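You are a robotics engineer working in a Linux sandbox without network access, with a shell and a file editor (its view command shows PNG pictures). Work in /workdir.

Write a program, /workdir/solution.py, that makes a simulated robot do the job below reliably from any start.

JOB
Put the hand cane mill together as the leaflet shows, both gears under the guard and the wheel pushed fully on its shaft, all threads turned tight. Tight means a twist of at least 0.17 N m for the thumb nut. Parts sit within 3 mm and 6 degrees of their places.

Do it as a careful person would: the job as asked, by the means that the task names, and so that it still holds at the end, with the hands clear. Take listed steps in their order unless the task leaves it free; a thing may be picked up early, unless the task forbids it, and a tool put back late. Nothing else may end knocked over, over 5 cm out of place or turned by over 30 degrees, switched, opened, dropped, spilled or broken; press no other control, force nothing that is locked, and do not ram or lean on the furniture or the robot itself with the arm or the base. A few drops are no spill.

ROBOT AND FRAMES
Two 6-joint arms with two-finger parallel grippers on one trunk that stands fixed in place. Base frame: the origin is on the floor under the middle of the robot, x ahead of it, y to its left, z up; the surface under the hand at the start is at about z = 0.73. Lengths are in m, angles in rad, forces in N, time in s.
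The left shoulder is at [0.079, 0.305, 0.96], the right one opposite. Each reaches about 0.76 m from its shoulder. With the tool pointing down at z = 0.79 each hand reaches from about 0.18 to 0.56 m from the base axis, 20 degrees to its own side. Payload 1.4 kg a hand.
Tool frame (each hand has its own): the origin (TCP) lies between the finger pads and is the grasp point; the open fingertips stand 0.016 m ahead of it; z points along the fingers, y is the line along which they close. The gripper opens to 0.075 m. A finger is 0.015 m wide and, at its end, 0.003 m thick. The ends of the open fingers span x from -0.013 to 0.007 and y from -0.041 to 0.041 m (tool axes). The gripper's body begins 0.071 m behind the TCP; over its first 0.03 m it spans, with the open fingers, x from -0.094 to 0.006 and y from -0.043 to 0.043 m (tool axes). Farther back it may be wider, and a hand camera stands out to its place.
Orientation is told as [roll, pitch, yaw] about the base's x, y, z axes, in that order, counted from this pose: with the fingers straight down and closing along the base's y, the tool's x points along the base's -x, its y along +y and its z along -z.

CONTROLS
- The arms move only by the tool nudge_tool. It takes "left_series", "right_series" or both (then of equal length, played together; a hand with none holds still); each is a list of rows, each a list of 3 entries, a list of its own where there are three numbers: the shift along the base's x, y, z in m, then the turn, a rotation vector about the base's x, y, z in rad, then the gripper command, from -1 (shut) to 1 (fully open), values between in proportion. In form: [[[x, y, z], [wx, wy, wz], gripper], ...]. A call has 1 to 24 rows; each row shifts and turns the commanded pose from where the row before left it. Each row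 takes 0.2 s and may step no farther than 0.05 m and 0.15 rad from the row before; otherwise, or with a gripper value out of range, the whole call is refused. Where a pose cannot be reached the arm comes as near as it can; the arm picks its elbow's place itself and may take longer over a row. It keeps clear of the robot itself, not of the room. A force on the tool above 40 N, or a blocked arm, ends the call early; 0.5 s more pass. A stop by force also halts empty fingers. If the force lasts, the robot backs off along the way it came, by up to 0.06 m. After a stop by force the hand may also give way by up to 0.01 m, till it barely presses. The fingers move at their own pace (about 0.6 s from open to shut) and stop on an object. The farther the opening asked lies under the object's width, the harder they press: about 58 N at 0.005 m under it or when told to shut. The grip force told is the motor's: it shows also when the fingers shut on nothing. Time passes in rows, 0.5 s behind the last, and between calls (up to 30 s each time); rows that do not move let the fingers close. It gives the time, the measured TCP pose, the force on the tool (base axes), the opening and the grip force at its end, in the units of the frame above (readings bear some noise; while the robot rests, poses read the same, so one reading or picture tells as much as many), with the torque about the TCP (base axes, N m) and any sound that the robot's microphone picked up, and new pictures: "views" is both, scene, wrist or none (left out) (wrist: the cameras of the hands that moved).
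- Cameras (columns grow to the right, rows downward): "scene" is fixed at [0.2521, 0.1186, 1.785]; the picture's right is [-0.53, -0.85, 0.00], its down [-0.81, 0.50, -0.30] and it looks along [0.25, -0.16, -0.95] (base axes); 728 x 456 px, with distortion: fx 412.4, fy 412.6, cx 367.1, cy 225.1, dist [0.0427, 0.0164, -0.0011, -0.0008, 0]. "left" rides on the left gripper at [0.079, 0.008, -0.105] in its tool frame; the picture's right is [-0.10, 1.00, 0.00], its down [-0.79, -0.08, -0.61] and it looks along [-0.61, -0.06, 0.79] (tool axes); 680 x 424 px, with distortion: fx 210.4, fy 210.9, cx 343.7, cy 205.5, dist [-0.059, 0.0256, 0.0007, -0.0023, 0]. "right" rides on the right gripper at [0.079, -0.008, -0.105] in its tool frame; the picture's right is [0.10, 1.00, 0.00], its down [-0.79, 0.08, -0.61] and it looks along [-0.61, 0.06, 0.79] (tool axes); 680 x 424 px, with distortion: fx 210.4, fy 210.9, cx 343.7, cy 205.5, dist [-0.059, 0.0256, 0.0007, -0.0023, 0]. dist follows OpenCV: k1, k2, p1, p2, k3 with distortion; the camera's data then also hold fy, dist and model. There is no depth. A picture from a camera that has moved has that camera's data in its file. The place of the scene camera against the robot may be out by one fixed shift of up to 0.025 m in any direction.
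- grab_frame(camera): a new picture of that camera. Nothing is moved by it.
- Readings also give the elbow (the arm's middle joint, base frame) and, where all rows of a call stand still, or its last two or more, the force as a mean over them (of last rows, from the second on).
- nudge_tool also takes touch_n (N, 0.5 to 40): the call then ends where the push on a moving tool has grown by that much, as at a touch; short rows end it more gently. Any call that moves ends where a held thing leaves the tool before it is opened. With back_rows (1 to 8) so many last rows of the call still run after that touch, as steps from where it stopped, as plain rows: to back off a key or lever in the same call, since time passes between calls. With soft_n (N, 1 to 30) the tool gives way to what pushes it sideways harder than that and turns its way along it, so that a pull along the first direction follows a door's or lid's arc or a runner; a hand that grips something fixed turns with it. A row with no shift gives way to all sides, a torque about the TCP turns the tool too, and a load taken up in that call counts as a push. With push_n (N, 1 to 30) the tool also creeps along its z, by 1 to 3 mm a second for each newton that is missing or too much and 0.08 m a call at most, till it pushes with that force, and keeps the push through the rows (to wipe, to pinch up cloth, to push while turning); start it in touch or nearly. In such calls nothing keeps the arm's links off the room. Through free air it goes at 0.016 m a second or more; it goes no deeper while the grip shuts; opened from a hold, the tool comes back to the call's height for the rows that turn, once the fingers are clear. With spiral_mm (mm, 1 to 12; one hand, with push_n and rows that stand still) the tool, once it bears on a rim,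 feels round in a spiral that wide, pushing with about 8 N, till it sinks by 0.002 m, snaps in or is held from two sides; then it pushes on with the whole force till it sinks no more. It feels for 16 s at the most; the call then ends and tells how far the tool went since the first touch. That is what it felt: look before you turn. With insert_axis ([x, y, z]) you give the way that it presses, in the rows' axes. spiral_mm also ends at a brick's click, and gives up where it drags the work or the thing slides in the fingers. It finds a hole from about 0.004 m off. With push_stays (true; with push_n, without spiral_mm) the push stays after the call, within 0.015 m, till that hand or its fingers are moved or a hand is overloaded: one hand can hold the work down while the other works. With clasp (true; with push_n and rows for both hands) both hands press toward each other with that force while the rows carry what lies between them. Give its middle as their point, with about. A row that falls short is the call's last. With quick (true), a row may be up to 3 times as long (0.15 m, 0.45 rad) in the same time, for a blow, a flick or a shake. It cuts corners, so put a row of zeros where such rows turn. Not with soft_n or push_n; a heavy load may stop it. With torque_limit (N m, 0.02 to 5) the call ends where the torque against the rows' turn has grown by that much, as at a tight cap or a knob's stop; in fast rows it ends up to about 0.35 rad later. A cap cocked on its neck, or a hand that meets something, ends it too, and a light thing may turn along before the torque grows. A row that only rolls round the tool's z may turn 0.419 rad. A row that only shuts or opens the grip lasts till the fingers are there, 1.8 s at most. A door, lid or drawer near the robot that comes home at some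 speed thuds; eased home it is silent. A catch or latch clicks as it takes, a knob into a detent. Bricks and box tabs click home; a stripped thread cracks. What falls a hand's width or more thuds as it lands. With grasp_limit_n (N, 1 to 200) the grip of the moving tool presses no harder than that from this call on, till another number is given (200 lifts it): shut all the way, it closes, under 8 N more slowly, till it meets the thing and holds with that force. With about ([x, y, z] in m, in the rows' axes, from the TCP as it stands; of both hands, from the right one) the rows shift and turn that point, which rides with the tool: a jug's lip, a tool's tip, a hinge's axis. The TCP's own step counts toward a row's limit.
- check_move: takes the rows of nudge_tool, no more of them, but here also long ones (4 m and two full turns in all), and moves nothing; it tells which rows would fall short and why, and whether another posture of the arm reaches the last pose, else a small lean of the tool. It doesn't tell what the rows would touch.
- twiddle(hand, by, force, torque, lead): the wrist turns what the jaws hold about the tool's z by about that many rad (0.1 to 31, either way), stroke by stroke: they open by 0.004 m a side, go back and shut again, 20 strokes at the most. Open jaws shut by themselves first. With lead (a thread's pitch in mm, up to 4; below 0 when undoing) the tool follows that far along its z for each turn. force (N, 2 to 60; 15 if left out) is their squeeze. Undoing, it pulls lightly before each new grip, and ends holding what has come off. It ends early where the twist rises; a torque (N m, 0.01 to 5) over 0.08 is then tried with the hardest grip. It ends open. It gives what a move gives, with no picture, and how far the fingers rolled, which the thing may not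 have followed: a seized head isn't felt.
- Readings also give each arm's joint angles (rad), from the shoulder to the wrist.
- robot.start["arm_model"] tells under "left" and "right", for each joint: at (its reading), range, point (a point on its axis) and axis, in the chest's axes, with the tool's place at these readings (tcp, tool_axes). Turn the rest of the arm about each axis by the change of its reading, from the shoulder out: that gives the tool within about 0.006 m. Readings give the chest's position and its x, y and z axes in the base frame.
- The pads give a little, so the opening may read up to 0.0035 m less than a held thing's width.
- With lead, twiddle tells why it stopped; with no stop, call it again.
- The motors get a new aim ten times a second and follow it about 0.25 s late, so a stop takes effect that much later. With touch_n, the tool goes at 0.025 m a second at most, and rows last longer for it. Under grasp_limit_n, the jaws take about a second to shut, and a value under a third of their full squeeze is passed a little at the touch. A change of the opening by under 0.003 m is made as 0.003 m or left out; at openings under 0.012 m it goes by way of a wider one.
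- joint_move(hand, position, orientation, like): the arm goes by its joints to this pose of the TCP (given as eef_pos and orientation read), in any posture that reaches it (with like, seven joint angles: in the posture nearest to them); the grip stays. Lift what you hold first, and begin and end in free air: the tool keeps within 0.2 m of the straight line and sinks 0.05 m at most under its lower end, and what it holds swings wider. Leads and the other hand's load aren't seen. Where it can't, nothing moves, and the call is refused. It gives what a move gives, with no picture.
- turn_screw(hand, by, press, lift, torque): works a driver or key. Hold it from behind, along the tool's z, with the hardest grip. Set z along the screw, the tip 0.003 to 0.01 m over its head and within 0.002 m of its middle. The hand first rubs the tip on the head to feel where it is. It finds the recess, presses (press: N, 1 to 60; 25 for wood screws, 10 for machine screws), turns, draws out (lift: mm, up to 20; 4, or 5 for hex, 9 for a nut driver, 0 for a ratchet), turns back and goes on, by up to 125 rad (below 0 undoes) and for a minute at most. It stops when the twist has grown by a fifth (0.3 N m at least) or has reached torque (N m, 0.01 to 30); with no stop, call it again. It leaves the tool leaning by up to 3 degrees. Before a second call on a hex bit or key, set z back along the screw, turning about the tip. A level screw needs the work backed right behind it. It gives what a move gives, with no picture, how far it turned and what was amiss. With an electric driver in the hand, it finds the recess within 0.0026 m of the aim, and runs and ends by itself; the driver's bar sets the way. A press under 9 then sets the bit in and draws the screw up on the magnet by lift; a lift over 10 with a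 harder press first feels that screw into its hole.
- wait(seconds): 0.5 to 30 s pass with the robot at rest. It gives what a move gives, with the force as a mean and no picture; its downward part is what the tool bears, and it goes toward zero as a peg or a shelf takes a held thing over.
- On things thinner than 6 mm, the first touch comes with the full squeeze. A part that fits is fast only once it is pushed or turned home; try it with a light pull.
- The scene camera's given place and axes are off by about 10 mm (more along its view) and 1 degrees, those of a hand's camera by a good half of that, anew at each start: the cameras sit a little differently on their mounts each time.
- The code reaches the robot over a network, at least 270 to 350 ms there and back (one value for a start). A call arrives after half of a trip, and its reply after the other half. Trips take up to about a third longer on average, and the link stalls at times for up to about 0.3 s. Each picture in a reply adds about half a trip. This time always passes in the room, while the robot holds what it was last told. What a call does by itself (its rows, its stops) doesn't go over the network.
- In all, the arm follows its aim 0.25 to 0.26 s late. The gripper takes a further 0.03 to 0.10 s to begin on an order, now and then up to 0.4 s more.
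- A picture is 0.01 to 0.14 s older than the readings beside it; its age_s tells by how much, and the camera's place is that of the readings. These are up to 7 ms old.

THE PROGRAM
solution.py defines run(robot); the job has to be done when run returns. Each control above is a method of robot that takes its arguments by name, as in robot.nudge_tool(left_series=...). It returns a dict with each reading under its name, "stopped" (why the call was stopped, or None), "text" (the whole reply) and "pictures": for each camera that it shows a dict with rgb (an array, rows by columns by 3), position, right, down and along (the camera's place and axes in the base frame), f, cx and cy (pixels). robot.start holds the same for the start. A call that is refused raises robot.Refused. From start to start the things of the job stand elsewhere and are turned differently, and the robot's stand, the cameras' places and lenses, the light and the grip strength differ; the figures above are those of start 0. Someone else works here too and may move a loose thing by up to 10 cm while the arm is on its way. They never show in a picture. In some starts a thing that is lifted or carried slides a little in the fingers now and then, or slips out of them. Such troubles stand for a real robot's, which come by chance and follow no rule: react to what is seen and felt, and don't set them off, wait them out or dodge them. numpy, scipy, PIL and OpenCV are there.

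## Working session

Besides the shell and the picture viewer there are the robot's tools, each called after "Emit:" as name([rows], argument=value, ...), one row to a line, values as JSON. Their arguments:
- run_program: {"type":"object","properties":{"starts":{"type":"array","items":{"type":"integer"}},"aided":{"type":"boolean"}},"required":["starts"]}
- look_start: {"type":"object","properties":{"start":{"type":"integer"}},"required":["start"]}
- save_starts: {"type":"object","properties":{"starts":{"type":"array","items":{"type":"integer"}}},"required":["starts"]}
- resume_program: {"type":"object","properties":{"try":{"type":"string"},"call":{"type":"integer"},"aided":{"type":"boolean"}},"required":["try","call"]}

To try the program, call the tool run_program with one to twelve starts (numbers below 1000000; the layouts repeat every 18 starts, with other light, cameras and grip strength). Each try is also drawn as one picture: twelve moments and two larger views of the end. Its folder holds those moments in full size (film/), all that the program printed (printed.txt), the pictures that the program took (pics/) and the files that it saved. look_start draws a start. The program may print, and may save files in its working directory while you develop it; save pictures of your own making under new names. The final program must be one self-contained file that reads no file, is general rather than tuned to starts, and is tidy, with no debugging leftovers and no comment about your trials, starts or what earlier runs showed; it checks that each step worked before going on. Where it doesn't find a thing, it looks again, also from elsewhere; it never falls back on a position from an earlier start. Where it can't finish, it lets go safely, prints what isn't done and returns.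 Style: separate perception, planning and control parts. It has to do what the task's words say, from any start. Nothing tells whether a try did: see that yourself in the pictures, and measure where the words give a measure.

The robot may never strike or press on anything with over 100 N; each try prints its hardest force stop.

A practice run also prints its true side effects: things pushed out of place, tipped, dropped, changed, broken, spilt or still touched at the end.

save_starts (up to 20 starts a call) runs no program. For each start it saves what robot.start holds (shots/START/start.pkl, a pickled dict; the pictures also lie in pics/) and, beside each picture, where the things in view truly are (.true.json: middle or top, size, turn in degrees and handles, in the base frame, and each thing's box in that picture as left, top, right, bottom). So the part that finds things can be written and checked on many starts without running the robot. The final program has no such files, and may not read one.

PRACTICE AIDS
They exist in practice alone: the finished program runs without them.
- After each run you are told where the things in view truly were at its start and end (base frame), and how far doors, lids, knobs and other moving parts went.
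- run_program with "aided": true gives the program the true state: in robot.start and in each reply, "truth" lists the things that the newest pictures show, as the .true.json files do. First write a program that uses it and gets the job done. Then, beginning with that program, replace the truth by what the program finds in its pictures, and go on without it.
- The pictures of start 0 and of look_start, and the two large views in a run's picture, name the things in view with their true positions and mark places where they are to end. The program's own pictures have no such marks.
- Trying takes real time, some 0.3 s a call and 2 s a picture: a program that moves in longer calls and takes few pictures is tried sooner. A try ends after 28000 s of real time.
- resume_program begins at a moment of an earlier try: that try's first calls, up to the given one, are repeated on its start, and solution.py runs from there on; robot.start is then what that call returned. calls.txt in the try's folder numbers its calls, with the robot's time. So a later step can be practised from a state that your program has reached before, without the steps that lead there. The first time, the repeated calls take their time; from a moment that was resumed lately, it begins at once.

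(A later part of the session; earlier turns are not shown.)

```bash
cd /workdir && wc -l src/*.py && cat src/i_skills.py
```

```text
   298 src/a_geom.py
   224 src/b_models.py
   235 src/c_vision.py
    94 src/d_chain.py
   141 src/e_estimate.py
   373 src/f_world.py
   595 src/g_planner.py
   205 src/h_arm.py
   469 src/i_skills.py
   240 src/j_job.py
  2874 total


# ======================================================================================
# Control: looking
# ======================================================================================
class Looker:
    """Moves the hands' cameras about to learn where things are."""

    def __init__(self, robot):
        self.robot, self.world = robot, World(robot.start)
        self.arms = [Arm(robot, self.world, side) for side in SIDES]
        self.shot, self.album = None, []

    def use(self, arm):
        """Gets the other arm out of the way, unless it holds something. If need be, this one makes room first."""
        for other in self.arms:
            if other is not arm and not other.load:
                try:
                    other.park()
                except Trouble:
                    for each in sorted(self.arms, key=lambda each: each is other):
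                        if not each.load:
                            each.park()

    def look(self, name, shifts=None, data=None):
        """Takes in a picture, and marks as lost the loose things that it should show but does not."""
        data = data or self.robot.grab_frame(camera=name)['pictures'][name]
        world, picture = self.world, Picture(data)
        if name == 'scene':
            world.find_layout(name, picture)
        fits = world.look(name, picture, shifts)
        self.shot = Shot(name, picture, world.cameras[name].pose)
        self.album = self.album[-5:] + [(name, data, self.shot.camera)]
        if sum(map(credible, fits.values())) >= 2:
            for body, found in fits.items():
                if body.parent is not world.frame and not body.held and body not in world.trays:
                    body.lost = found.count >= (120 if body is world.frame else 30) and found.score < 0.25
        return fits

    def inspect(self, point, standoff, used=(), shifts=None, arms=None):
        """Looks at a point with a free hand's camera, from a direction unlike those used; gives the fits and the direction."""
        free = [arm for arm in self.arms if not arm.load]
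        space = free_space(self.world, free[0].tool if len(free) == 1 else None)
        for arm, T in itertools.islice(viewpoints(arms or free, space, point, standoff, used), 4):
            try:
                self.use(arm)
                if arm.grip < 0.9 and free_space(self.world).hand_gap(arm.tool.pose[None], FULL_OPENING)[0] > 5 * MM:
                    arm.open(FULL_OPENING)
                arm.travel(T)
            except Trouble:
                continue
            if arm.grip < 0.9:
                arm.open(FULL_OPENING)
            return self.look(arm.side, shifts), unit(point - apply(T, EYE))
        raise Trouble('no camera gets a view of the place')

    def survey(self):
        """Finds the frame, the trays and the parts, and with that how the arms and the cameras are off."""
        world = self.world
        for name in ('scene',) + SIDES:
            self.look(name, data=self.robot.start['pictures'][name])
        if any(body.lost for body in [world.frame] + world.trays):
            self.use(None)
            self.look('scene')
        if any(body.lost for body in world.trays):
            raise Trouble('the trays are not in sight')
        for arm, tray in zip(self.arms[::-1], world.trays[::-1]):
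            between = (tray.pose[:3, 3] + world.frame.pose[:3, 3]) / 2
            for point, standoff in ((tray.pose[:3, 3], 0.26), (tray.pose[:3, 3], 0.17), (between, 0.24)):
                self.inspect(point, standoff, arms=[arm])
        self._turn_frame_right()

    def _turn_frame_right(self):
        """The frame's two sides look much alike; keeps the way round that the last pictures bear out better."""
        world, frame = self.world, self.world.frame
        poses, scores = (frame.pose, frame.pose @ pose(R=HALF_TURNS['z'])), np.zeros(2)
        for name, data, camera in self.album:
            view = world.view(name, Picture(data))._replace(camera=camera)
            fits = [fit([view], [(FRAME.shape, SAME)], T, scatter(2, 0.5), [frame]) for T in poses]
            scores += [found.score * found.count ** 0.5 for found in fits]
        if scores[1] > scores[0]:
            frame.reset(None, poses[1], scatter((2, 2, 0.3), (0.05, 0.05, 0.7)))

    def locate_frame(self):
        frame, used = self.world.frame, []
        self.use(None)
        self.look('scene')
        for standoff in (0.26, 0.2, 0.2):
            if frame.lost:
                raise Trouble('the frame is not to be found')
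            used.append(self.inspect(middle_of(frame), standoff, used)[1])
        self.album = self.album[-4:]
        self._turn_frame_right()

    def _hunches(self, body):
        """Yields places where a lost part may be: by the last pictures, by the fixed camera, and then anywhere."""
        world, last = self.world, np.r_[middle_of(body)[:2], TABLE + 0.02]
        if self.shot.name in SIDES:
            fits = world.search(body, self.shot, last, 0.33)
            yield from (apply(found.pose, body.kind.shape.middle) for found in fits[:2] if credible(found))
        yield last
        self.use(None)
        self.look('scene')
        shot = self.shot
        for radius in (0.16, 0.8):
            yield from (apply(found.pose, body.kind.shape.middle) for found in world.search(body, shot, last, radius)[:3])
        yield from sorted(ground((0.27, 0.75), (-0.52, 0.6), 0.15) + 0.02 * Z, key=lambda point: norm(point - last))

    def locate(self, body):
        """Finds a lost part, and confirms it from close by."""
        world, kind, seen = self.world, body.kind, []
        sure = CREDIBLE + (0.11 if kind.paint in COLOURS else 0.14)
        for point in self._hunches(body):
            if any(norm(point - other) < 0.04 for other in seen):
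                continue
            seen.append(point)
            try:
                ray = self.inspect(point, min(0.06 + 1.6 * kind.shape.radius, 0.19))[1]
                for found in filter(credible, world.search(body, self.shot, point, 0.12)[:1]):
                    world.adopt(body, found)
                    self.inspect(middle_of(body), 0.06 + 0.6 * kind.shape.radius, [ray])
                    body.lost = True
                    for closer in world.search(body, self.shot, middle_of(body), 0.025)[:1]:
                        if closer.score > sure and closer.count >= 40:
                            return world.adopt(body, closer)
            except Trouble:
                body.lost = True
        raise Trouble(f'the {kind.name} is not to be found')

    def read_shaft(self):
        """Finds how the long roller's hexagon end is turned."""
        world, shaft, used, contrast = self.world, self.world.shaft, [], 0
        for _ in range(3):
            used.append(self.inspect(apply(shaft.pose, 85 * MM * X), 0.07, used)[1])
            contrast = contrast + crease_contrast(world.view(self.shot.name, self.shot.picture), shaft)
            if len(used) > 1 and contrast.max() > 4 * np.median(contrast):
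                break
        spin = pose(R=turns(X, wrap(contrast.argmax() * 2 * DEG, 60 * DEG)))
        shaft.reset(world.frame, shaft.local @ spin, scatter(0.3, (1, 0.1, 0.1)))

    def spot(self, arm, body):
        """Looks at a body that the hand is about to take, and makes sure that it still is where it was."""
        before = body.pose
        found = self.look(arm.side, {body: nudges(body)}).get(body, NO_FIT)
        if found.count >= 30 and not credible(found):
            body.lost = True
        if body.lost or apart(body.kind, before[None], body.pose)[0] > 8 * MM:
            raise Trouble(f'the {body.kind.name} is not where it was')

    def watch(self, arm):
        """Looks at the thing in the hand, which may have slid or slipped out."""
        body = arm.load
        if arm.emptied:
            raise Trouble(f'the {body.kind.name} has slipped out')
        if body.lost:
            return
        body.loosen(scatter(0.08, 0.1))
        found = self.look(arm.side, {body: slips(body)}).get(body, NO_FIT)
        if found.count >= 20 and not credible(found):
            wider = [scatter((s, 3, s), (6, a, 6), body.local[:3, :3]) for s in (6, 12) for a in (15, 35)]
            found = self.world.measure(arm.side, self.shot.picture, body, wider)
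        if found.count >= 20 and found.score < 0.3:
            body.lost = True
            raise Trouble(f'the {body.kind.name} is not in the hand as it was')


# ======================================================================================
# Control: picking, placing, pushing and turning
# ======================================================================================
class Worker(Looker):
    """The hands' skills. Each checks its result and raises Trouble if it has not worked."""

    def close_on(self, body, leg):
        """Brings the hand to a grasp, looking as it comes nearer, and closes the fingers."""
        arm = leg.arm
        openings = [min(ajar(leg.width) + more * MM, FULL_OPENING) for more in (14, 7, 0)]
        opening, out = way_out(arm.chain, free_space(self.world, arm.tool), body.pose @ leg.grasp, openings)
        arm.open(opening)
        arm.travel(shifted(body.pose @ leg.grasp, out))
        self.spot(arm, body)
        arm.settle(shifted(body.pose @ leg.grasp, out), unit(out), 2 * MM)
        outside = arm.tool.pose
        try:
            for share in (0.45, 0.0):
                arm.glide([shifted(body.pose @ leg.grasp, share * out + 2 * MM * unit(out))])
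                if norm(arm.lag()) > 5.5 * MM:
                    raise Trouble(f'the fingers met something on their way to the {body.kind.name}')
                arm.learn(0.5)
                self.spot(arm, body)
            arm.settle(body.pose @ leg.grasp, unit(out), 0.9 * MM, PAD, tries=3)
            arm.open(0)
            if arm.tool.opening < 0.8 * MM or abs(arm.tool.opening - leg.width + 0.7 * MM) > 3.2 * MM and not leg.slanted:
                arm.open(opening)
                raise Trouble(f'the fingers did not close well on the {body.kind.name}')
        except Trouble:
            arm.glide([outside])
            raise

    def withdraw(self, arm, back=Z):
        """Opens the fingers and draws the hand out into the free air."""
        T = arm.tool.pose
        openings = [min(ajar(arm.tool.opening) + more * MM, FULL_OPENING) for more in (7, 0)]
        opening, out = way_out(arm.chain, free_space(self.world, arm.tool), T, openings, back)
        arm.open(opening)
        if arm.miss(T) > 2 * MM:
            arm.learn(1.0)
            arm.glide([T])
        arm.glide([shifted(T, out)])

    def carry_frame(self, legs):
        """Carries the frame, which is too heavy for one hand, along the legs' way."""
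        frame, holding = self.world.frame, []
        self.use(None)
        try:
            for leg in legs:
                self.close_on(frame, leg)
                holding.append(leg.arm)
            grasps = [inv(frame.pose) @ arm.tool.pose for arm in self.arms]
            try:
                self._lift_along(grasps, legs[0].goal.way @ inv(legs[0].goal.way[0]) @ frame.pose)
            finally:
                self._lower(grasps)
        finally:
            for arm in holding:
                arm.tool.load, arm.trim, arm.grip = 0.0, np.zeros(6), grip_for(ajar(arm.tool.opening))
            if holding:
                play({arm: [arm.aim] for arm in holding})
            for arm in holding[::-1]:
                self.withdraw(arm)
                self.look(arm.side, {frame: nudges(frame)})

    def _lift_along(self, grasps, way):
        for arm in self.arms:
            arm.tool.load = FRAME.mass / 2
        for stretch in [way[:1]] * 3 + np.array_split(way[1:], 3):
            glide_together(self.arms, grasps, shifted(stretch, 0.012 * Z))
            for arm in self.arms:
                arm.learn(0.5)

    def _lower(self, grasps):
        def standing():
            T = blend(*[arm.tool.pose @ inv(grasp) for arm, grasp in zip(self.arms, grasps)], 0.5)
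            return flat_pose(*T[:2, 3], TABLE, heading(T))

        self.world.frame.reset(None, standing(), scatter((4, 4, 0.3), (0.05, 0.05, 2)))
        way = self.world.frame.pose[None]
        glide_together(self.arms, grasps, way, 0.004)
        for arm in self.arms:
            arm.tool.load, arm.trim = 0.0, np.zeros(6)
        glide_together(self.arms, grasps, way, 0.004)

    def pick(self, body, leg, lift):
        """Takes hold of a part and brings it out along lift, a way that ends where it lies."""
        arm, shifts, support = leg.arm, (lift[::-1] - lift[-1])[1:, :3, 3], body.parent
        self.use(arm)
        self.close_on(body, leg)
        self.world.grasp(body, arm.tool, leg.grasp)
        body.lost, arm.dropped, arm.held_width = leg.slanted, False, arm.tool.opening
        T = arm.tool.pose
        arm.glide([shifted(T, shifts[0])], pace=0.005)
        if norm(arm.lag()) > 11 * MM:
            self.let_go(arm, support)
            raise Trouble(f'the {body.kind.name} is stuck')
        arm.learn(0.7)
        arm.glide(shifted(T, shifts[1:]))
        self.watch(arm)

    def let_go(self, arm, parent=None, back=Z):
        self.world.release(arm.load, parent)
        arm.relax()
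        self.withdraw(arm, back)

    def get_free(self):
        """Lifts each hand that has run into something, and looks at what is there. A load that is caught is let go."""
        for arm in self.arms:
            if arm.blocked:
                arm.blocked = False
                if not arm.back_out(Z, 0.035) and arm.load:
                    arm.load.lost = True
                    self.let_go(arm)
                self.look(arm.side, {self.world.frame: nudges(self.world.frame)})

    def set_down(self, arm, way):
        """Stands the held thing on the table. If it is not known how it sits in the hand, feels for the table from higher up."""
        body = arm.load
        height = (body.kind.shape.radius if body.lost else 0) + 6 * MM
        arm.travel(shifted(way[0], (height - 6 * MM) * Z) @ inv(body.local))
        self.watch(arm)
        corners = apply(way[-1] @ inv(body.local), hand_points(arm.tool.opening, False))
        if corners[:, 2].min() < TABLE and not body.lost:
            raise Trouble(f'the {body.kind.name} has slid in the fingers')
        start = shifted(way[-1], height * Z) @ inv(body.local)
        arm.glide([start])
        arm.settle(start, Z, 1.2 * MM)
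        arm.advance(start, -Z, 2 * height + 2 * MM, 3.5 * MM, 2.2 * MM)
        self.let_go(arm)
        body.loosen(scatter(1.5, 2))
        if not credible(self.look(arm.side, {body: [scatter(3, 4)] + nudges(body)}).get(body, NO_FIT)):
            body.lost = True

    def insert(self, arm, seat, goal):
        """Puts the held part into its seat, or as near to it as the fingers fit, and lets go."""
        body, frame, lead = arm.load, self.world.frame, np.array(seat.lead) * MM

        def tool_at(offset):
            return frame.pose @ shifted(goal.rest, offset) @ inv(body.local)

        arm.travel(tool_at(lead[0]))
        self.watch(arm)
        if frame.lost:
            raise Trouble('the frame is not where it was')
        arm.settle(tool_at(lead[0]), Z, 1.2 * MM)
        trail, back = [arm.tool.pose], frame.pose[:3, :3] @ unit(lead[-1]) if seat.depth else Z
        try:
            for corner, onward in zip(lead, lead[1:]):
                self._thread(arm, tool_at, corner, onward)
                trail.append(arm.tool.pose)
            if seat.depth:
                self._enter(arm, seat, goal, tool_at)
            else:
                arm.settle(tool_at(lead[-1]), Z, 1.0 * MM, tries=2)
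                arm.glide([tool_at(goal.release)], pace=0.008)
            self.watch(arm)
        except Trouble:
            if arm.back_out(back, (trail[-1] - arm.tool.pose)[:3, 3] @ back):
                arm.glide(trail[::-1])
                raise
        self.let_go(arm, frame, back)
        drop = (goal.rest - body.local)[2, 3] * goal.release.any()
        body.reset(frame, shifted(body.local, drop * Z), scatter(0.6, 1))
        frame.loosen(scatter((0.3, 0.3, 0), (0, 0, 0.1)))

    def _thread(self, arm, tool_at, corner, onward):
        """Brings the held part from one corner of its way in to the next, trying beside the line if it catches."""
        ahead, length = self.world.frame.pose[:3, :3] @ unit(onward - corner), norm(onward - corner)
        for aside in np.array([0, 1.5, -1.5])[:, None] * MM * unit(np.cross(onward - corner, Z)):
            arm.settle(tool_at(corner + aside), -ahead, 0.8 * MM, tries=3)
            self.watch(arm)
            if arm.advance(tool_at(corner + aside), ahead, length, 10 * MM, 6 * MM) > length - 7 * MM:
                return
            arm.glide([tool_at(corner)], pace=0.008)
        raise Trouble(f'the {arm.load.kind.name} catches on its way in')

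    def _enter(self, arm, seat, goal, tool_at):
        """Gets the held part into the mouth of its seat and down it, trying beside the aim where it stands on the rim.

        After some misses, a jam or a slip, the other hand's camera helps from the side.
        """
        body, frame, out = arm.load, self.world.frame, unit(np.array(seat.lead[-1], float))
        back, across = frame.pose[:3, :3] @ out, aligning(Z, out)[:, :2]
        heights = body.kind.shape.vertices @ (out @ goal.rest[:3, :3])
        nose = body.kind.shape.vertices[heights < heights.min() + 0.1 * MM].mean(0)
        grid = np.array(list(itertools.product(np.arange(-3.4, 3.5, 0.2), repeat=2))) * MM
        hover, used, jams = (seat.depth + 2.5) * MM * out, [], 0
        for attempt in range(15):
            body.unsure |= attempt in (2, 7)
            if body.unsure or attempt == 0:
                chance = np.exp(-0.5 * (norm(grid) / ((0.8 + attempt / 15) * MM)) ** 2)
            aside = across @ grid[chance.argmax()]
            for _ in range(4 if attempt % 3 == 0 or body.unsure else 2):
                arm.settle(tool_at(hover + aside), back, 0.5 * MM, apply(body.local, nose))
                self.watch(arm)
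                if body.unsure:
                    self._glance(body, (nose + body.kind.shape.middle) / 2, used)
                if arm.miss(tool_at(hover + aside), apply(body.local, nose)) < 0.7 * MM:
                    break
            start = tool_at(hover + aside)
            if arm.advance(start, -back, 9 * MM, 4.5 * MM, 3.5 * MM) < 6 * MM:
                tried = (apply(inv(frame.pose) @ body.pose, nose) - apply(goal.rest, nose)) @ across
                chance *= 1 - 0.9 * np.exp(-0.5 * (norm(grid - tried) / (0.55 * MM)) ** 2)
            elif self._slide_home(arm, shifted(start, -9 * MM * back), back, (seat.depth - seat.proud - 6.5) * MM, goal.release):
                return
            else:
                body.unsure, jams = True, jams + 1
                if not arm.back_out(back, (start - arm.tool.pose)[:3, 3] @ back):
                    return
            arm.glide([shifted(start, 2 * MM * back)], pace=0.005)
            if jams > 2:
                break
        raise Trouble(f'the {body.kind.name} does not go into its seat')

    def _glance(self, body, point, used):
        """Adds a look with the free hand's camera, from a new side, to the holding hand's last look at its part."""
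        own, point = self.shot, apply(body.pose, point)
        try:
            used.append(self.inspect(point, 0.09, used[-2:] + [unit(point - own.camera[:3, 3])])[1])
            self.world.triangulate(body, [own, self.shot])
        except Trouble as trouble:
            print(f'No look from the side: {trouble}.')
        body.unsure = False
        self.use(None)

    @staticmethod
    def _slide_home(arm, start, back, depth, release):
        """Goes down a seat to where the part is let go, or else till it touches. Tells whether it got there."""
        distance, gone = depth - norm(release), 0.0
        if distance > 4 * MM:
            gone = arm.advance(start, -back, distance - 2 * MM, 7 * MM, 4 * MM)
        if gone > distance - 9 * MM:
            rest = max(distance - gone, 0) + (0.1 if release.any() else 7) * MM
            gone += arm.advance(shifted(start, -gone * back), -back, rest, 3.5 * MM, 2.5 * MM)
        return gone > distance - 4 * MM

    def push(self, body, distance, point, direction, across, opening):
        """Pushes a part in the frame along with the fingertips, watching it go. All is told in the frame's axes."""
        world, frame, R = self.world, self.world.frame, self.world.frame.pose[:3, :3]
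        target, run_up = shifted(body.local, distance * direction), distance + 6 * MM
        arm, T = pushing_pose(self.arms, free_space(world, skip=[body]), body.kind.shape, frame.pose @ target,
                              apply(frame.pose, point + distance * direction), R @ direction, R @ across, opening, run_up)
        if arm is None:
            raise Trouble(f'no hand can push the {body.kind.name}')
        self.use(arm)
        arm.open(opening)
        start = shifted(inv(frame.pose) @ T, -run_up * direction)
        out = way_out(arm.chain, free_space(world, arm.tool), frame.pose @ start, [opening])[1]
        arm.travel(shifted(frame.pose @ start, out))
        for share in (0.4, 0.0):
            self.look(arm.side)
            arm.glide([shifted(frame.pose @ start, share * out)])
        arm.settle(frame.pose @ start, unit(out), 0.7 * MM)
        start, gone = arm.tool.pose, 5 * MM
        for _ in range(14):
            left = (apply(target, body.kind.shape.middle) - apply(body.local, body.kind.shape.middle)) @ direction
            if left < 0.5 * MM or arm.lag() @ R @ direction > 6 * MM:
                break
            step = min(0.6 * left + 0.4 * MM, 10 * MM)
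            gone += step
            arm.glide([shifted(start, gone * R @ direction)], pace=0.005)
            body.reset(frame, shifted(body.local, step * direction), scatter(1.5, 1.5))
            self.look(arm.side, {body: [scatter(4, 4)]})
        arm.trim = np.zeros(6)
        T = shifted(arm.tool.pose, -5 * MM * R @ direction)
        arm.glide([T, shifted(T, way_out(arm.chain, free_space(world, arm.tool), T, [opening])[1])])

    def tighten(self, body, seat):
        """Screws a nut that stands on its stud down, setting the hand anew for each spell of turning.

        It is tight once the twist has twice risen to the torque with the nut down.
        """
        frame, stops = self.world.frame, 0

        def knob():
            return np.r_[seat.pose[:2, 3], body.local[2, 3] + 21 * MM]

        for _ in range(16):
            arm, T = twisting_pose(self.arms, apply(frame.pose, knob()))
            above = inv(frame.pose) @ shifted(T, 24 * MM * Z)
            self.use(arm)
            arm.open(0.038)
            arm.travel(frame.pose @ above)
            if not credible(self.look(arm.side, {body: [scatter((0.1, 0.1, 2), 0.1)]}).get(body, NO_FIT)):
                body.lost = True
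                raise Trouble('the thumb nut is not on its stud')
            height = body.local[2, 3] - seat.pose[2, 3]
            if height > 1.8 * MM:
                stops = 0
            elif stops >= 2:
                return
            T = frame.pose @ pose(knob() + PAD, above[:3, :3])
            arm.glide([T])
            arm.settle(T, Z, 0.8 * MM)
            reply = arm.call('twiddle', hand=arm.side, by=7.0, lead=THREAD_PITCH, torque=NUT_TORQUE)
            arm.restart()
            stops += 'twist' in (reply['stopped'] or '')
            height = max(height - abs(reply.get('fingers rolled', 0)) / (2 * np.pi) * THREAD_PITCH * MM, 0)
            body.reset(frame, shifted(seat.pose, height * Z), scatter((0.1, 0.1, 0.6), 0.1))
            arm.open(0.038)
            arm.glide([shifted(arm.tool.pose, 28 * MM * Z)])
        raise Trouble('the thumb nut does not turn tight')
```

```bash
cd /workdir && cat src/j_job.py src/h_arm.py
```

```text
# ======================================================================================
# The job
# ======================================================================================
Deviation = namedtuple('Deviation', 'rest shift short aside turn')


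def deviation(frame, body, seat):
    """How a part differs from the nearest like pose of its seat, in the frame's axes."""
    kind, T = body.kind, inv(frame.pose) @ body.pose
    rests, spin = seat.pose @ kind.twins, Z if kind is WHEEL else kind.spin
    rest = rests[np.argmax(np.einsum('kij,ij->k', rests[:, :3, :3], T[:3, :3]))]
    if spin is not None:
        rest = pose(rest[:3, 3], aligning(T[:3, :3] @ spin, rest[:3, :3] @ spin) @ T[:3, :3])
    shift = apply(T, kind.shape.middle) - apply(rest, kind.shape.middle)
    out = unit(np.array(seat.lead[-1], float)) if seat.depth else Z
    return Deviation(rest, shift, shift @ out, norm(shift - shift @ out * out), norm(rotvec(rest[:3, :3].T @ T[:3, :3])))


def is_home(kind, off):
    """Whether a part is home. A seat guides a part that is fully in, but for the pan, which has play all round."""
    if kind is PAN:
        return off.short < 1.6 * MM and off.turn < 3 * DEG and (off.aside < 2.1 * MM or norm(off.shift[:2] * (0.3, 1)) < 1.3 * MM)
    return -5 * MM < off.short < 1.9 * MM and off.aside < 3.8 * MM and off.turn < 5 * DEG


class Job(Worker):
    """Goes through the leaflet, step by step."""

    def __init__(self, robot):
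        super().__init__(robot)
        self.vain_searches, self.last_trouble = Counter(), ''

    def choose(self, seat):
        """The spare part that best suits a seat: the right way up, and on the seat's side."""
        world = self.world
        side = np.sign((world.frame.pose[:3, :3] @ seat.pose[:3, 3])[1])
        spare = [body for body in world.parts if body.kind is seat.kind and not body.seat]
        return max(spare, key=lambda body: body.pose[2, 2] * seat.pose[2, 2] + side * body.pose[1, 3] - 9 * body.lost)

    def goals(self, seat, twins):
        """The ways into a seat. The wheel's hole has to line up with the flats of its shaft."""
        rests = self.world.shaft.local @ ON_SHAFT if seat.kind is WHEEL else seat.pose @ twins
        return seat_goals(seat, self.world.frame.pose, rests)

    def spots(self, body, count=10):
        return Ground(free_space(self.world, skip=[body]), self.world.trays).spots(body.kind.shape.radius, count)

    def find_strays(self):
        """Looks for whatever has gone from its place, so that the hands keep clear of it."""
        self.get_free()
        if self.world.frame.lost:
            self.locate_frame()
        for body in self.world.parts:
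            if body.lost and self.vain_searches[body] < 2 and not any(arm.load for arm in self.arms):
                self.vain_searches[body] += 1
                self.locate(body)
                del self.vain_searches[body]

    def recover(self, trouble):
        """Notes what has slipped out of the hands."""
        if str(trouble) != self.last_trouble:
            print(f'Trying again: {trouble}.')
        self.last_trouble = str(trouble)
        for arm in self.arms:
            if arm.emptied:
                arm.load.lost = True
                self.world.release(arm.load)
                self.look(arm.side)

    def place_frame(self):
        """Stands the frame where the hands reach all round it."""
        world, frame = self.world, self.world.frame
        for attempt in range(10):
            try:
                self.find_strays()
                space = free_space(world, skip=[frame])
                floor = Ground(space, world.trays)
                site = work_site(floor, self.arms, frame.pose)
                step = step_between(frame.pose, site)
                if max(norm(step[:2]) / 0.011, abs(step[5]) / (4 * DEG)) < max(attempt / 3, 1):
                    return
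                legs = carrying_legs(self.arms, space, frame_path(floor, frame.pose, site))
                if legs is None:
                    raise Trouble('the hands cannot carry the frame')
                self.carry_frame(legs)
            except Trouble as trouble:
                self.recover(trouble)
        raise Trouble('the frame could not be stood in front of the robot')

    def fetch(self, body, seat, tried):
        """Picks a part up with the first grasp of its best route to the seat, and gives the goals of that leg."""
        if seat.kind is WHEEL:
            self.read_shaft()
        frame, poses, space = self.world.frame, Grasps.of(body.kind).poses, free_space(self.world, skip=[body])
        shunned = sum(1.5 * np.exp(-(norm((poses - grasp)[:, :3].reshape(-1, 12)) / 0.6) ** 2) for grasp in tried)
        leads, shift = np.array(seat.lead) * MM, deviation(frame, body, seat).shift
        leads = leads[norm(leads) > norm(shift) + 5 * MM] - shift
        lift = lifting_way(space, body.kind.shape, body.pose, leads @ frame.pose[:3, :3].T)
        routers = (Router(self.arms, space, body.kind, lift, self.goals(seat, SAME[None]), self.spots(body, count), shunned)
                   for count in (10, 36))
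        leg = next(filter(None, map(Router.first_leg, routers)), None) or slanted_leg(self.arms, space, body.kind, lift)
        if leg is None:
            body.lost = True
            raise Trouble(f'there is no way to bring the {body.kind.name} to its seat')
        tried.append(leg.grasp)
        self.pick(body, leg, lift)
        return [leg.goal] if leg.goal else []

    def deliver(self, arm, seat=None, planned=()):
        """Takes the held part to the planned goal or, if the grasp has changed too much, to the next best."""
        body, kind, width = arm.load, arm.load.kind, arm.tool.opening
        space, grasp = free_space(self.world, arm.tool), inv(body.local)

        def choices():
            if planned and not body.lost:
                yield kind, planned
                yield kind, self.goals(seat, kind.twins)
            if not body.lost:
                yield kind, table_goals(kind, self.spots(body))
            yield None, hanging_goals(kind, body.local, width, self.spots(body))

        for obstacle, goals in choices():
            goal = reachable_goal(arm, space, obstacle, goals, grasp, width)
            if goal:
                return self.set_down(arm, goal.way) if goal.rest is None else self.insert(arm, seat, goal)
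        raise Trouble(f'there is no place to put the {kind.name} down')

    def examine(self, body, seat):
        """How a part that has been put in sits. What looks wrong from the hand is looked at from elsewhere too."""
        shifts = {body: [scatter(1.5, 2), scatter((1, 1, 7), 2, body.local[:3, :3]), scatter(6, 8)]}
        arm = min(self.arms, key=lambda arm: norm((arm.tool.pose - body.pose)[:3, 3]))
        fits, used, offs = self.look(arm.side, shifts), [unit(middle_of(body) - apply(arm.tool.pose, EYE))], []
        while True:
            found = fits.get(body, NO_FIT)
            if credible(found) and found.count > 30:
                offs.append(deviation(self.world.frame, body, seat))
                if is_home(body.kind, offs[-1]) or len(offs) > 1 or offs[-1].aside > 12 * MM or body.kind is NUT:
                    return offs[-1]
            if len(used) > 3:
                break
            try:
                fits, ray = self.inspect(middle_of(body), 0.08, used, shifts)
            except Trouble:
                break
            used.append(ray)
        if not offs:
            body.lost = True
            raise Trouble(f'the {body.kind.name} is not in its seat')
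        return offs[-1]

    def finish(self, body, seat):
        """Brings a part that has been put in fully home, if a push or a twist can. Tells whether it is home."""
        for attempt in range(5):
            off = self.examine(body, seat)
            place = apply(body.local, body.kind.shape.middle)
            if body.kind is NUT:
                on_stud = off.aside < 4 * MM and off.short < 12 * MM and off.turn < 20 * DEG
                if on_stud:
                    self.tighten(body, seat)
                return on_stud
            if is_home(body.kind, off):
                return True
            if body.kind is PAN and off.turn < 15 * DEG and abs(off.shift[0]) < 8 * MM and attempt < 4:
                side = np.sign(off.shift[1])
                distance = abs(off.shift[1]) + (attempt > 0 and off.short > 1.6 * MM) * MM
                self.push(body, distance, place + (0, side * 49 * MM, 3 * MM), -side * Y, X, 0.04)
            elif body.kind in (HALF, DOUBLE) and off.aside < 4 * MM and off.turn < 8 * DEG and attempt < 2:
                self.push(body, off.short + MM, place + body.kind.shape.high[2] * Z - 3 * MM * Z, -Z, Y, 0.017)
            else:
                break
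        return False

    def install(self, seat):
        """Works at one step of the leaflet till its part is home."""
        world, body, planned, tried = self.world, self.choose(seat), [], []
        for _ in range(32):
            try:
                self.find_strays()
                arm = next((arm for arm in self.arms if arm.load), None)
                if arm:
                    goals, planned = planned, []
                    self.deliver(arm, seat, goals)
                    continue
                if body.lost:
                    body = self.choose(seat)
                if body.lost:
                    break
                if body.parent is world.frame and self.finish(body, seat):
                    world.constrain(world.frame, body, deviation(world.frame, body, seat).rest, scatter(1.0, 1.0))
                    body.seat = seat
                    return
                planned = self.fetch(body, seat, tried)
            except Trouble as trouble:
                self.recover(trouble)
        raise Trouble(f'the {body.kind.name} could not be put in')

    def review(self):
        """Looks once more at the parts that nothing holds, and puts right what has shifted."""
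        for body in self.world.parts:
            if body.kind in (CHUTE, GUARD, WHEEL):
                seat, body.seat = body.seat, None
                self.install(seat)

    def assemble(self):
        self.survey()
        self.place_frame()
        for seat in LEAFLET:
            self.install(seat)
        self.review()

    def stand_down(self):
        """Puts down what the hands hold, and takes them clear."""
        for _ in range(6):
            try:
                self.get_free()
                for arm in self.arms:
                    if arm.load:
                        self.deliver(arm)
                return self.use(None)
            except Trouble as trouble:
                self.recover(trouble)
        for arm in self.arms:
            if arm.load and arm.tool.pose[2, 3] < TABLE + 0.06:
                arm.open(FULL_OPENING)

    def undone(self):
        return [seat.kind.name for seat in LEAFLET if not any(body.seat is seat for body in self.world.parts)]


def run(robot):
    job = Job(robot)
    try:
        job.assemble()
    except Trouble as trouble:
        print(f'Giving up: {trouble}.')
    finally:
        job.stand_down()
    print(f'Not put in: {", ".join(job.undone())}.' if job.undone() else 'The mill is put together.')


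# ======================================================================================
# Control: moving the arms
# ======================================================================================
class Trouble(Exception):
    """A step did not go as planned."""


def grip_for(opening):
    return float(np.clip(2 * opening / FULL_OPENING - 1, -1, 1))


def play(aims, **options):
    """Plays joint aims, one a row, for one arm or both; raises Trouble if the robot stops short."""
    first = next(iter(aims))
    for i in range(0, len(aims[first]), 24):
        series = {}
        for arm, rows in aims.items():
            poses = arm.chain.tool(np.array([arm.aim] + list(rows[i:i + 24])))
            series[arm.side + '_series'] = [[(B[:3, 3] - A[:3, 3]).tolist(), rotvec(B[:3, :3] @ A[:3, :3].T).tolist(),
                                             arm.grip] for A, B in zip(poses, poses[1:])]
            arm.aim = rows[i:i + 24][-1]
        reply = first.call('nudge_tool', **series, **options)
        if reply['stopped'] or 'now the measured' in reply['text'] or 'out of reach' in reply['text']:
            for arm in aims:
                if 'left the tool' in (reply['stopped'] or ''):
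                    arm.dropped, arm.tool.load = True, 0.0
                else:
                    arm.blocked = bool(reply['stopped'])
                arm.restart()
            raise Trouble(f'a move ended early ({reply["stopped"] or "out of reach"})')


class Arm:
    """Drives one soft arm to true poses. Its aim leads them by what it gives under its load and by a learnt trim."""
    STIFFNESS = np.array([450, 450, 450, 14, 14, 14.0])
    MOST_TRIM = np.array([2, 2.5, 3.5, 4, 4, 4]) * DEG

    def __init__(self, robot, world, side):
        self.robot, self.world, self.side = robot, world, side
        self.tool = world.tools[side]
        self.chain = self.tool.chain
        self.reply, self.grip, self.held_width, self.leeway = robot.start, 1.0, 0.0, np.zeros(3)
        self.dropped = self.blocked = False
        self.restart()

    @property
    def load(self):
        return self.world.load_of(self.tool)

    @property
    def force(self):
        return np.array(self.reply[self.side + '_ft_force'])

    @property
    def emptied(self):
        """Whether the load has slipped out of the fingers."""
        return bool(self.load) and (self.dropped or self.tool.opening < min(self.held_width / 2, MM if self.load.lost else 1))

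    def restart(self):
        """Goes on from where the arm is, after the robot itself has moved or stopped it."""
        self.trim = np.zeros(6)
        self.aim = self.aim_for(self.tool.posture)

    def call(self, control, **arguments):
        try:
            self.reply = getattr(self.robot, control)(**arguments)
        except self.robot.Refused as refusal:
            self.restart()
            raise Trouble(f'the robot refused: {refusal}')
        self.world.follow(self.reply)
        return self.reply

    def aim_for(self, posture):
        self.goal = q = self.tool.reading_for(posture)
        sag = (self.chain.gravity(q, self.tool.load) - self.chain.gravity(q, 0)) / self.STIFFNESS if self.tool.load else 0
        return q - sag + self.trim

    def timing(self, path, pace):
        """When, in rows of at most pace metres, each posture of a path is reached."""
        poses = self.chain.tool(path)
        turn = norm((poses[1:, :3, :3] - poses[:-1, :3, :3]).reshape(-1, 9)) / 2 ** 0.5
        length = np.maximum(norm(np.diff(poses[:, :3, 3], axis=0)) / pace, turn / min(0.13, 8 * pace))
        return np.r_[0, np.cumsum(length + 1e-9)]

    @staticmethod
    def rows(path, time):
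        """The path, cut into rows that begin and end gently."""
        share = np.ones(int(time[-1]) + (3 if time[-1] > 1.5 else 1))
        share[[0, -1]] = 0.35
        return list(np.array([np.interp(np.cumsum(share) / share.sum() * time[-1], time, q) for q in path.T]).T)

    def move(self, stretches, pace, **options):
        """Moves through stretches of true postures, slowing down between them."""
        aims = [self.aim]
        for stretch in stretches:
            path = aims[-1:] + [self.aim_for(q) for q in stretch]
            path = np.vstack(path[:1] + [posture_line(a, b, 0.02)[1:] for a, b in zip(path, path[1:])])
            aims += self.rows(path, self.timing(path, pace))
        play({self: aims[1:] + aims[-1:]}, **options)

    def postures(self, poses):
        postures = self.chain.solve(np.array(poses))
        least = np.minimum(self.chain.room(self.tool.posture) - 2 * DEG, 1 * DEG)
        if (self.chain.room(postures) < least).any() or abs(np.diff(postures, axis=0)).max(initial=0) > 0.7:
            raise Trouble(f'the {self.side} arm cannot reach there')
        return postures

    def glide(self, poses, pace=0.012, **options):
        """Moves the tool along straight lines through the poses."""
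        path = []
        for A, B in zip([self.tool.pose] + list(poses), poses):
            step = step_between(A, B)
            count = int(max(norm(step[:3]) / 0.015, norm(step[3:]) / 0.08)) + 1
            path += [blend(A, B, k / count) for k in range(1, count + 1)]
        self.move([self.postures(path)], pace, **options)

    def travel(self, T):
        """Goes to a tool pose by a way that is clear of everything known."""
        goal, body = self.chain.solve(T), self.load
        load = apply(body.local, body.kind.shape.skin(8)) if body else np.zeros((0, 3))
        path = self.chain.room(goal).min() > 0 and find_path(
            self.chain, free_space(self.world, self.tool), self.tool.posture, goal, self.tool.opening, load)
        if not path:
            raise Trouble(f'the {self.side} arm finds no free way')
        self.trim = np.zeros(6)
        self.move([[q] for q in path[1:]], 0.03)
        if norm(self.lag()) > 12 * MM and norm(self.force) < 7:
            self.restart()
            self.move([[goal]], 0.03)
        self.check_lag()

    def park(self):
        if norm(self.tool.posture - self.tool.home) > 0.15:
            self.travel(self.chain.tool(self.tool.home))

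    def lag(self):
        """The shift by which the tool has fallen short of its last goal."""
        goal, now = self.chain.tool(np.array([self.goal, self.tool.q]))
        return goal[:3, 3] - now[:3, 3]

    def check_lag(self):
        """After a move through free air the arm has to be near its goal."""
        if norm(self.lag()) > 22 * MM or norm(step_between(*self.chain.tool(np.array([self.goal, self.tool.q])))[3:]) > 6 * DEG:
            self.blocked = True
            raise Trouble(f'the {self.side} arm has not got where it was sent')

    def learn(self, gain):
        """Trims the aim by a share of what the last move, made through free air, has fallen short."""
        self.check_lag()
        self.trim = np.clip(self.trim + gain * (self.goal - self.tool.q), -self.MOST_TRIM, self.MOST_TRIM)
        self.goal = self.goal + gain * (self.tool.q - self.goal)

    def miss(self, T, point=(0, 0, 0)):
        """How far a point of the tool is from where it would be at T, with a little added for the turn."""
        return norm(apply(T, point) - apply(self.tool.pose, point)) + 0.03 * norm(step_between(T, self.tool.pose)[3:])

    def settle(self, T, back, tolerance, point=(0, 0, 0), tries=4):
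        """Comes to a pose in free air. Each try ends with the same short approach, so friction acts alike in each."""
        self.leeway = np.zeros(3)
        for _ in range(tries):
            if self.miss(T, point) < tolerance:
                break
            self.move([[q] for q in self.postures([shifted(T, d * MM * back) for d in (5, 3, 1, 0)])], 0.008)
            self.learn(0.9 if self.miss(T, point) > 2 * MM else 0.6)

    def advance(self, start, direction, distance, step, firmness):
        """Goes along a line from start, in steps, till it is held back by firmness; gives how far it got.

        It gives way to a push from the side, as the soft arm would else wedge what it holds against a wall.
        """
        for gone in np.linspace(0, distance, int(np.ceil(distance / step)) + 1)[1:]:
            for _ in range(4):
                self.glide([shifted(start, gone * direction + self.leeway)], pace=0.005)
                push = self.force - self.force @ direction * direction
                self.leeway = self.leeway + 1.5 * MM * ramp(norm(push), 2.5, 10) * unit(push)
                held_back = self.lag() @ direction > firmness or norm(self.force) > 24
                if not held_back or norm(push) < 4.5:
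                    break
            if held_back:
                break
        return (self.tool.pose - start)[:3, 3] @ direction

    def back_out(self, direction, distance):
        """Draws the tool back gently. Tells whether it has come free."""
        self.relax()
        return self.advance(self.tool.pose, direction, max(distance, MM), 6 * MM, 9 * MM) > distance - 9 * MM

    def relax(self):
        """Stops pressing on whatever the tool touches."""
        self.leeway = np.zeros(3)
        self.move([[self.tool.posture]], 0.01)

    def open(self, width):
        """Moves the fingers to an opening; at 0 they close on whatever is between them."""
        self.grip = grip_for(width)
        play({self: [self.aim]})


def glide_together(arms, grasps, way, pace=0.01):
    """Moves a thing that both hands hold, at the grasps, through a way of close poses."""
    paths = [np.array([arm.aim] + [arm.aim_for(q) for q in arm.postures(way @ grasp)]) for arm, grasp in zip(arms, grasps)]
    time = np.r_[0, np.cumsum(np.max([np.diff(arm.timing(path, pace)) for arm, path in zip(arms, paths)], axis=0))]
    play({arm: arm.rows(path, time) for arm, path in zip(arms, paths)})
```

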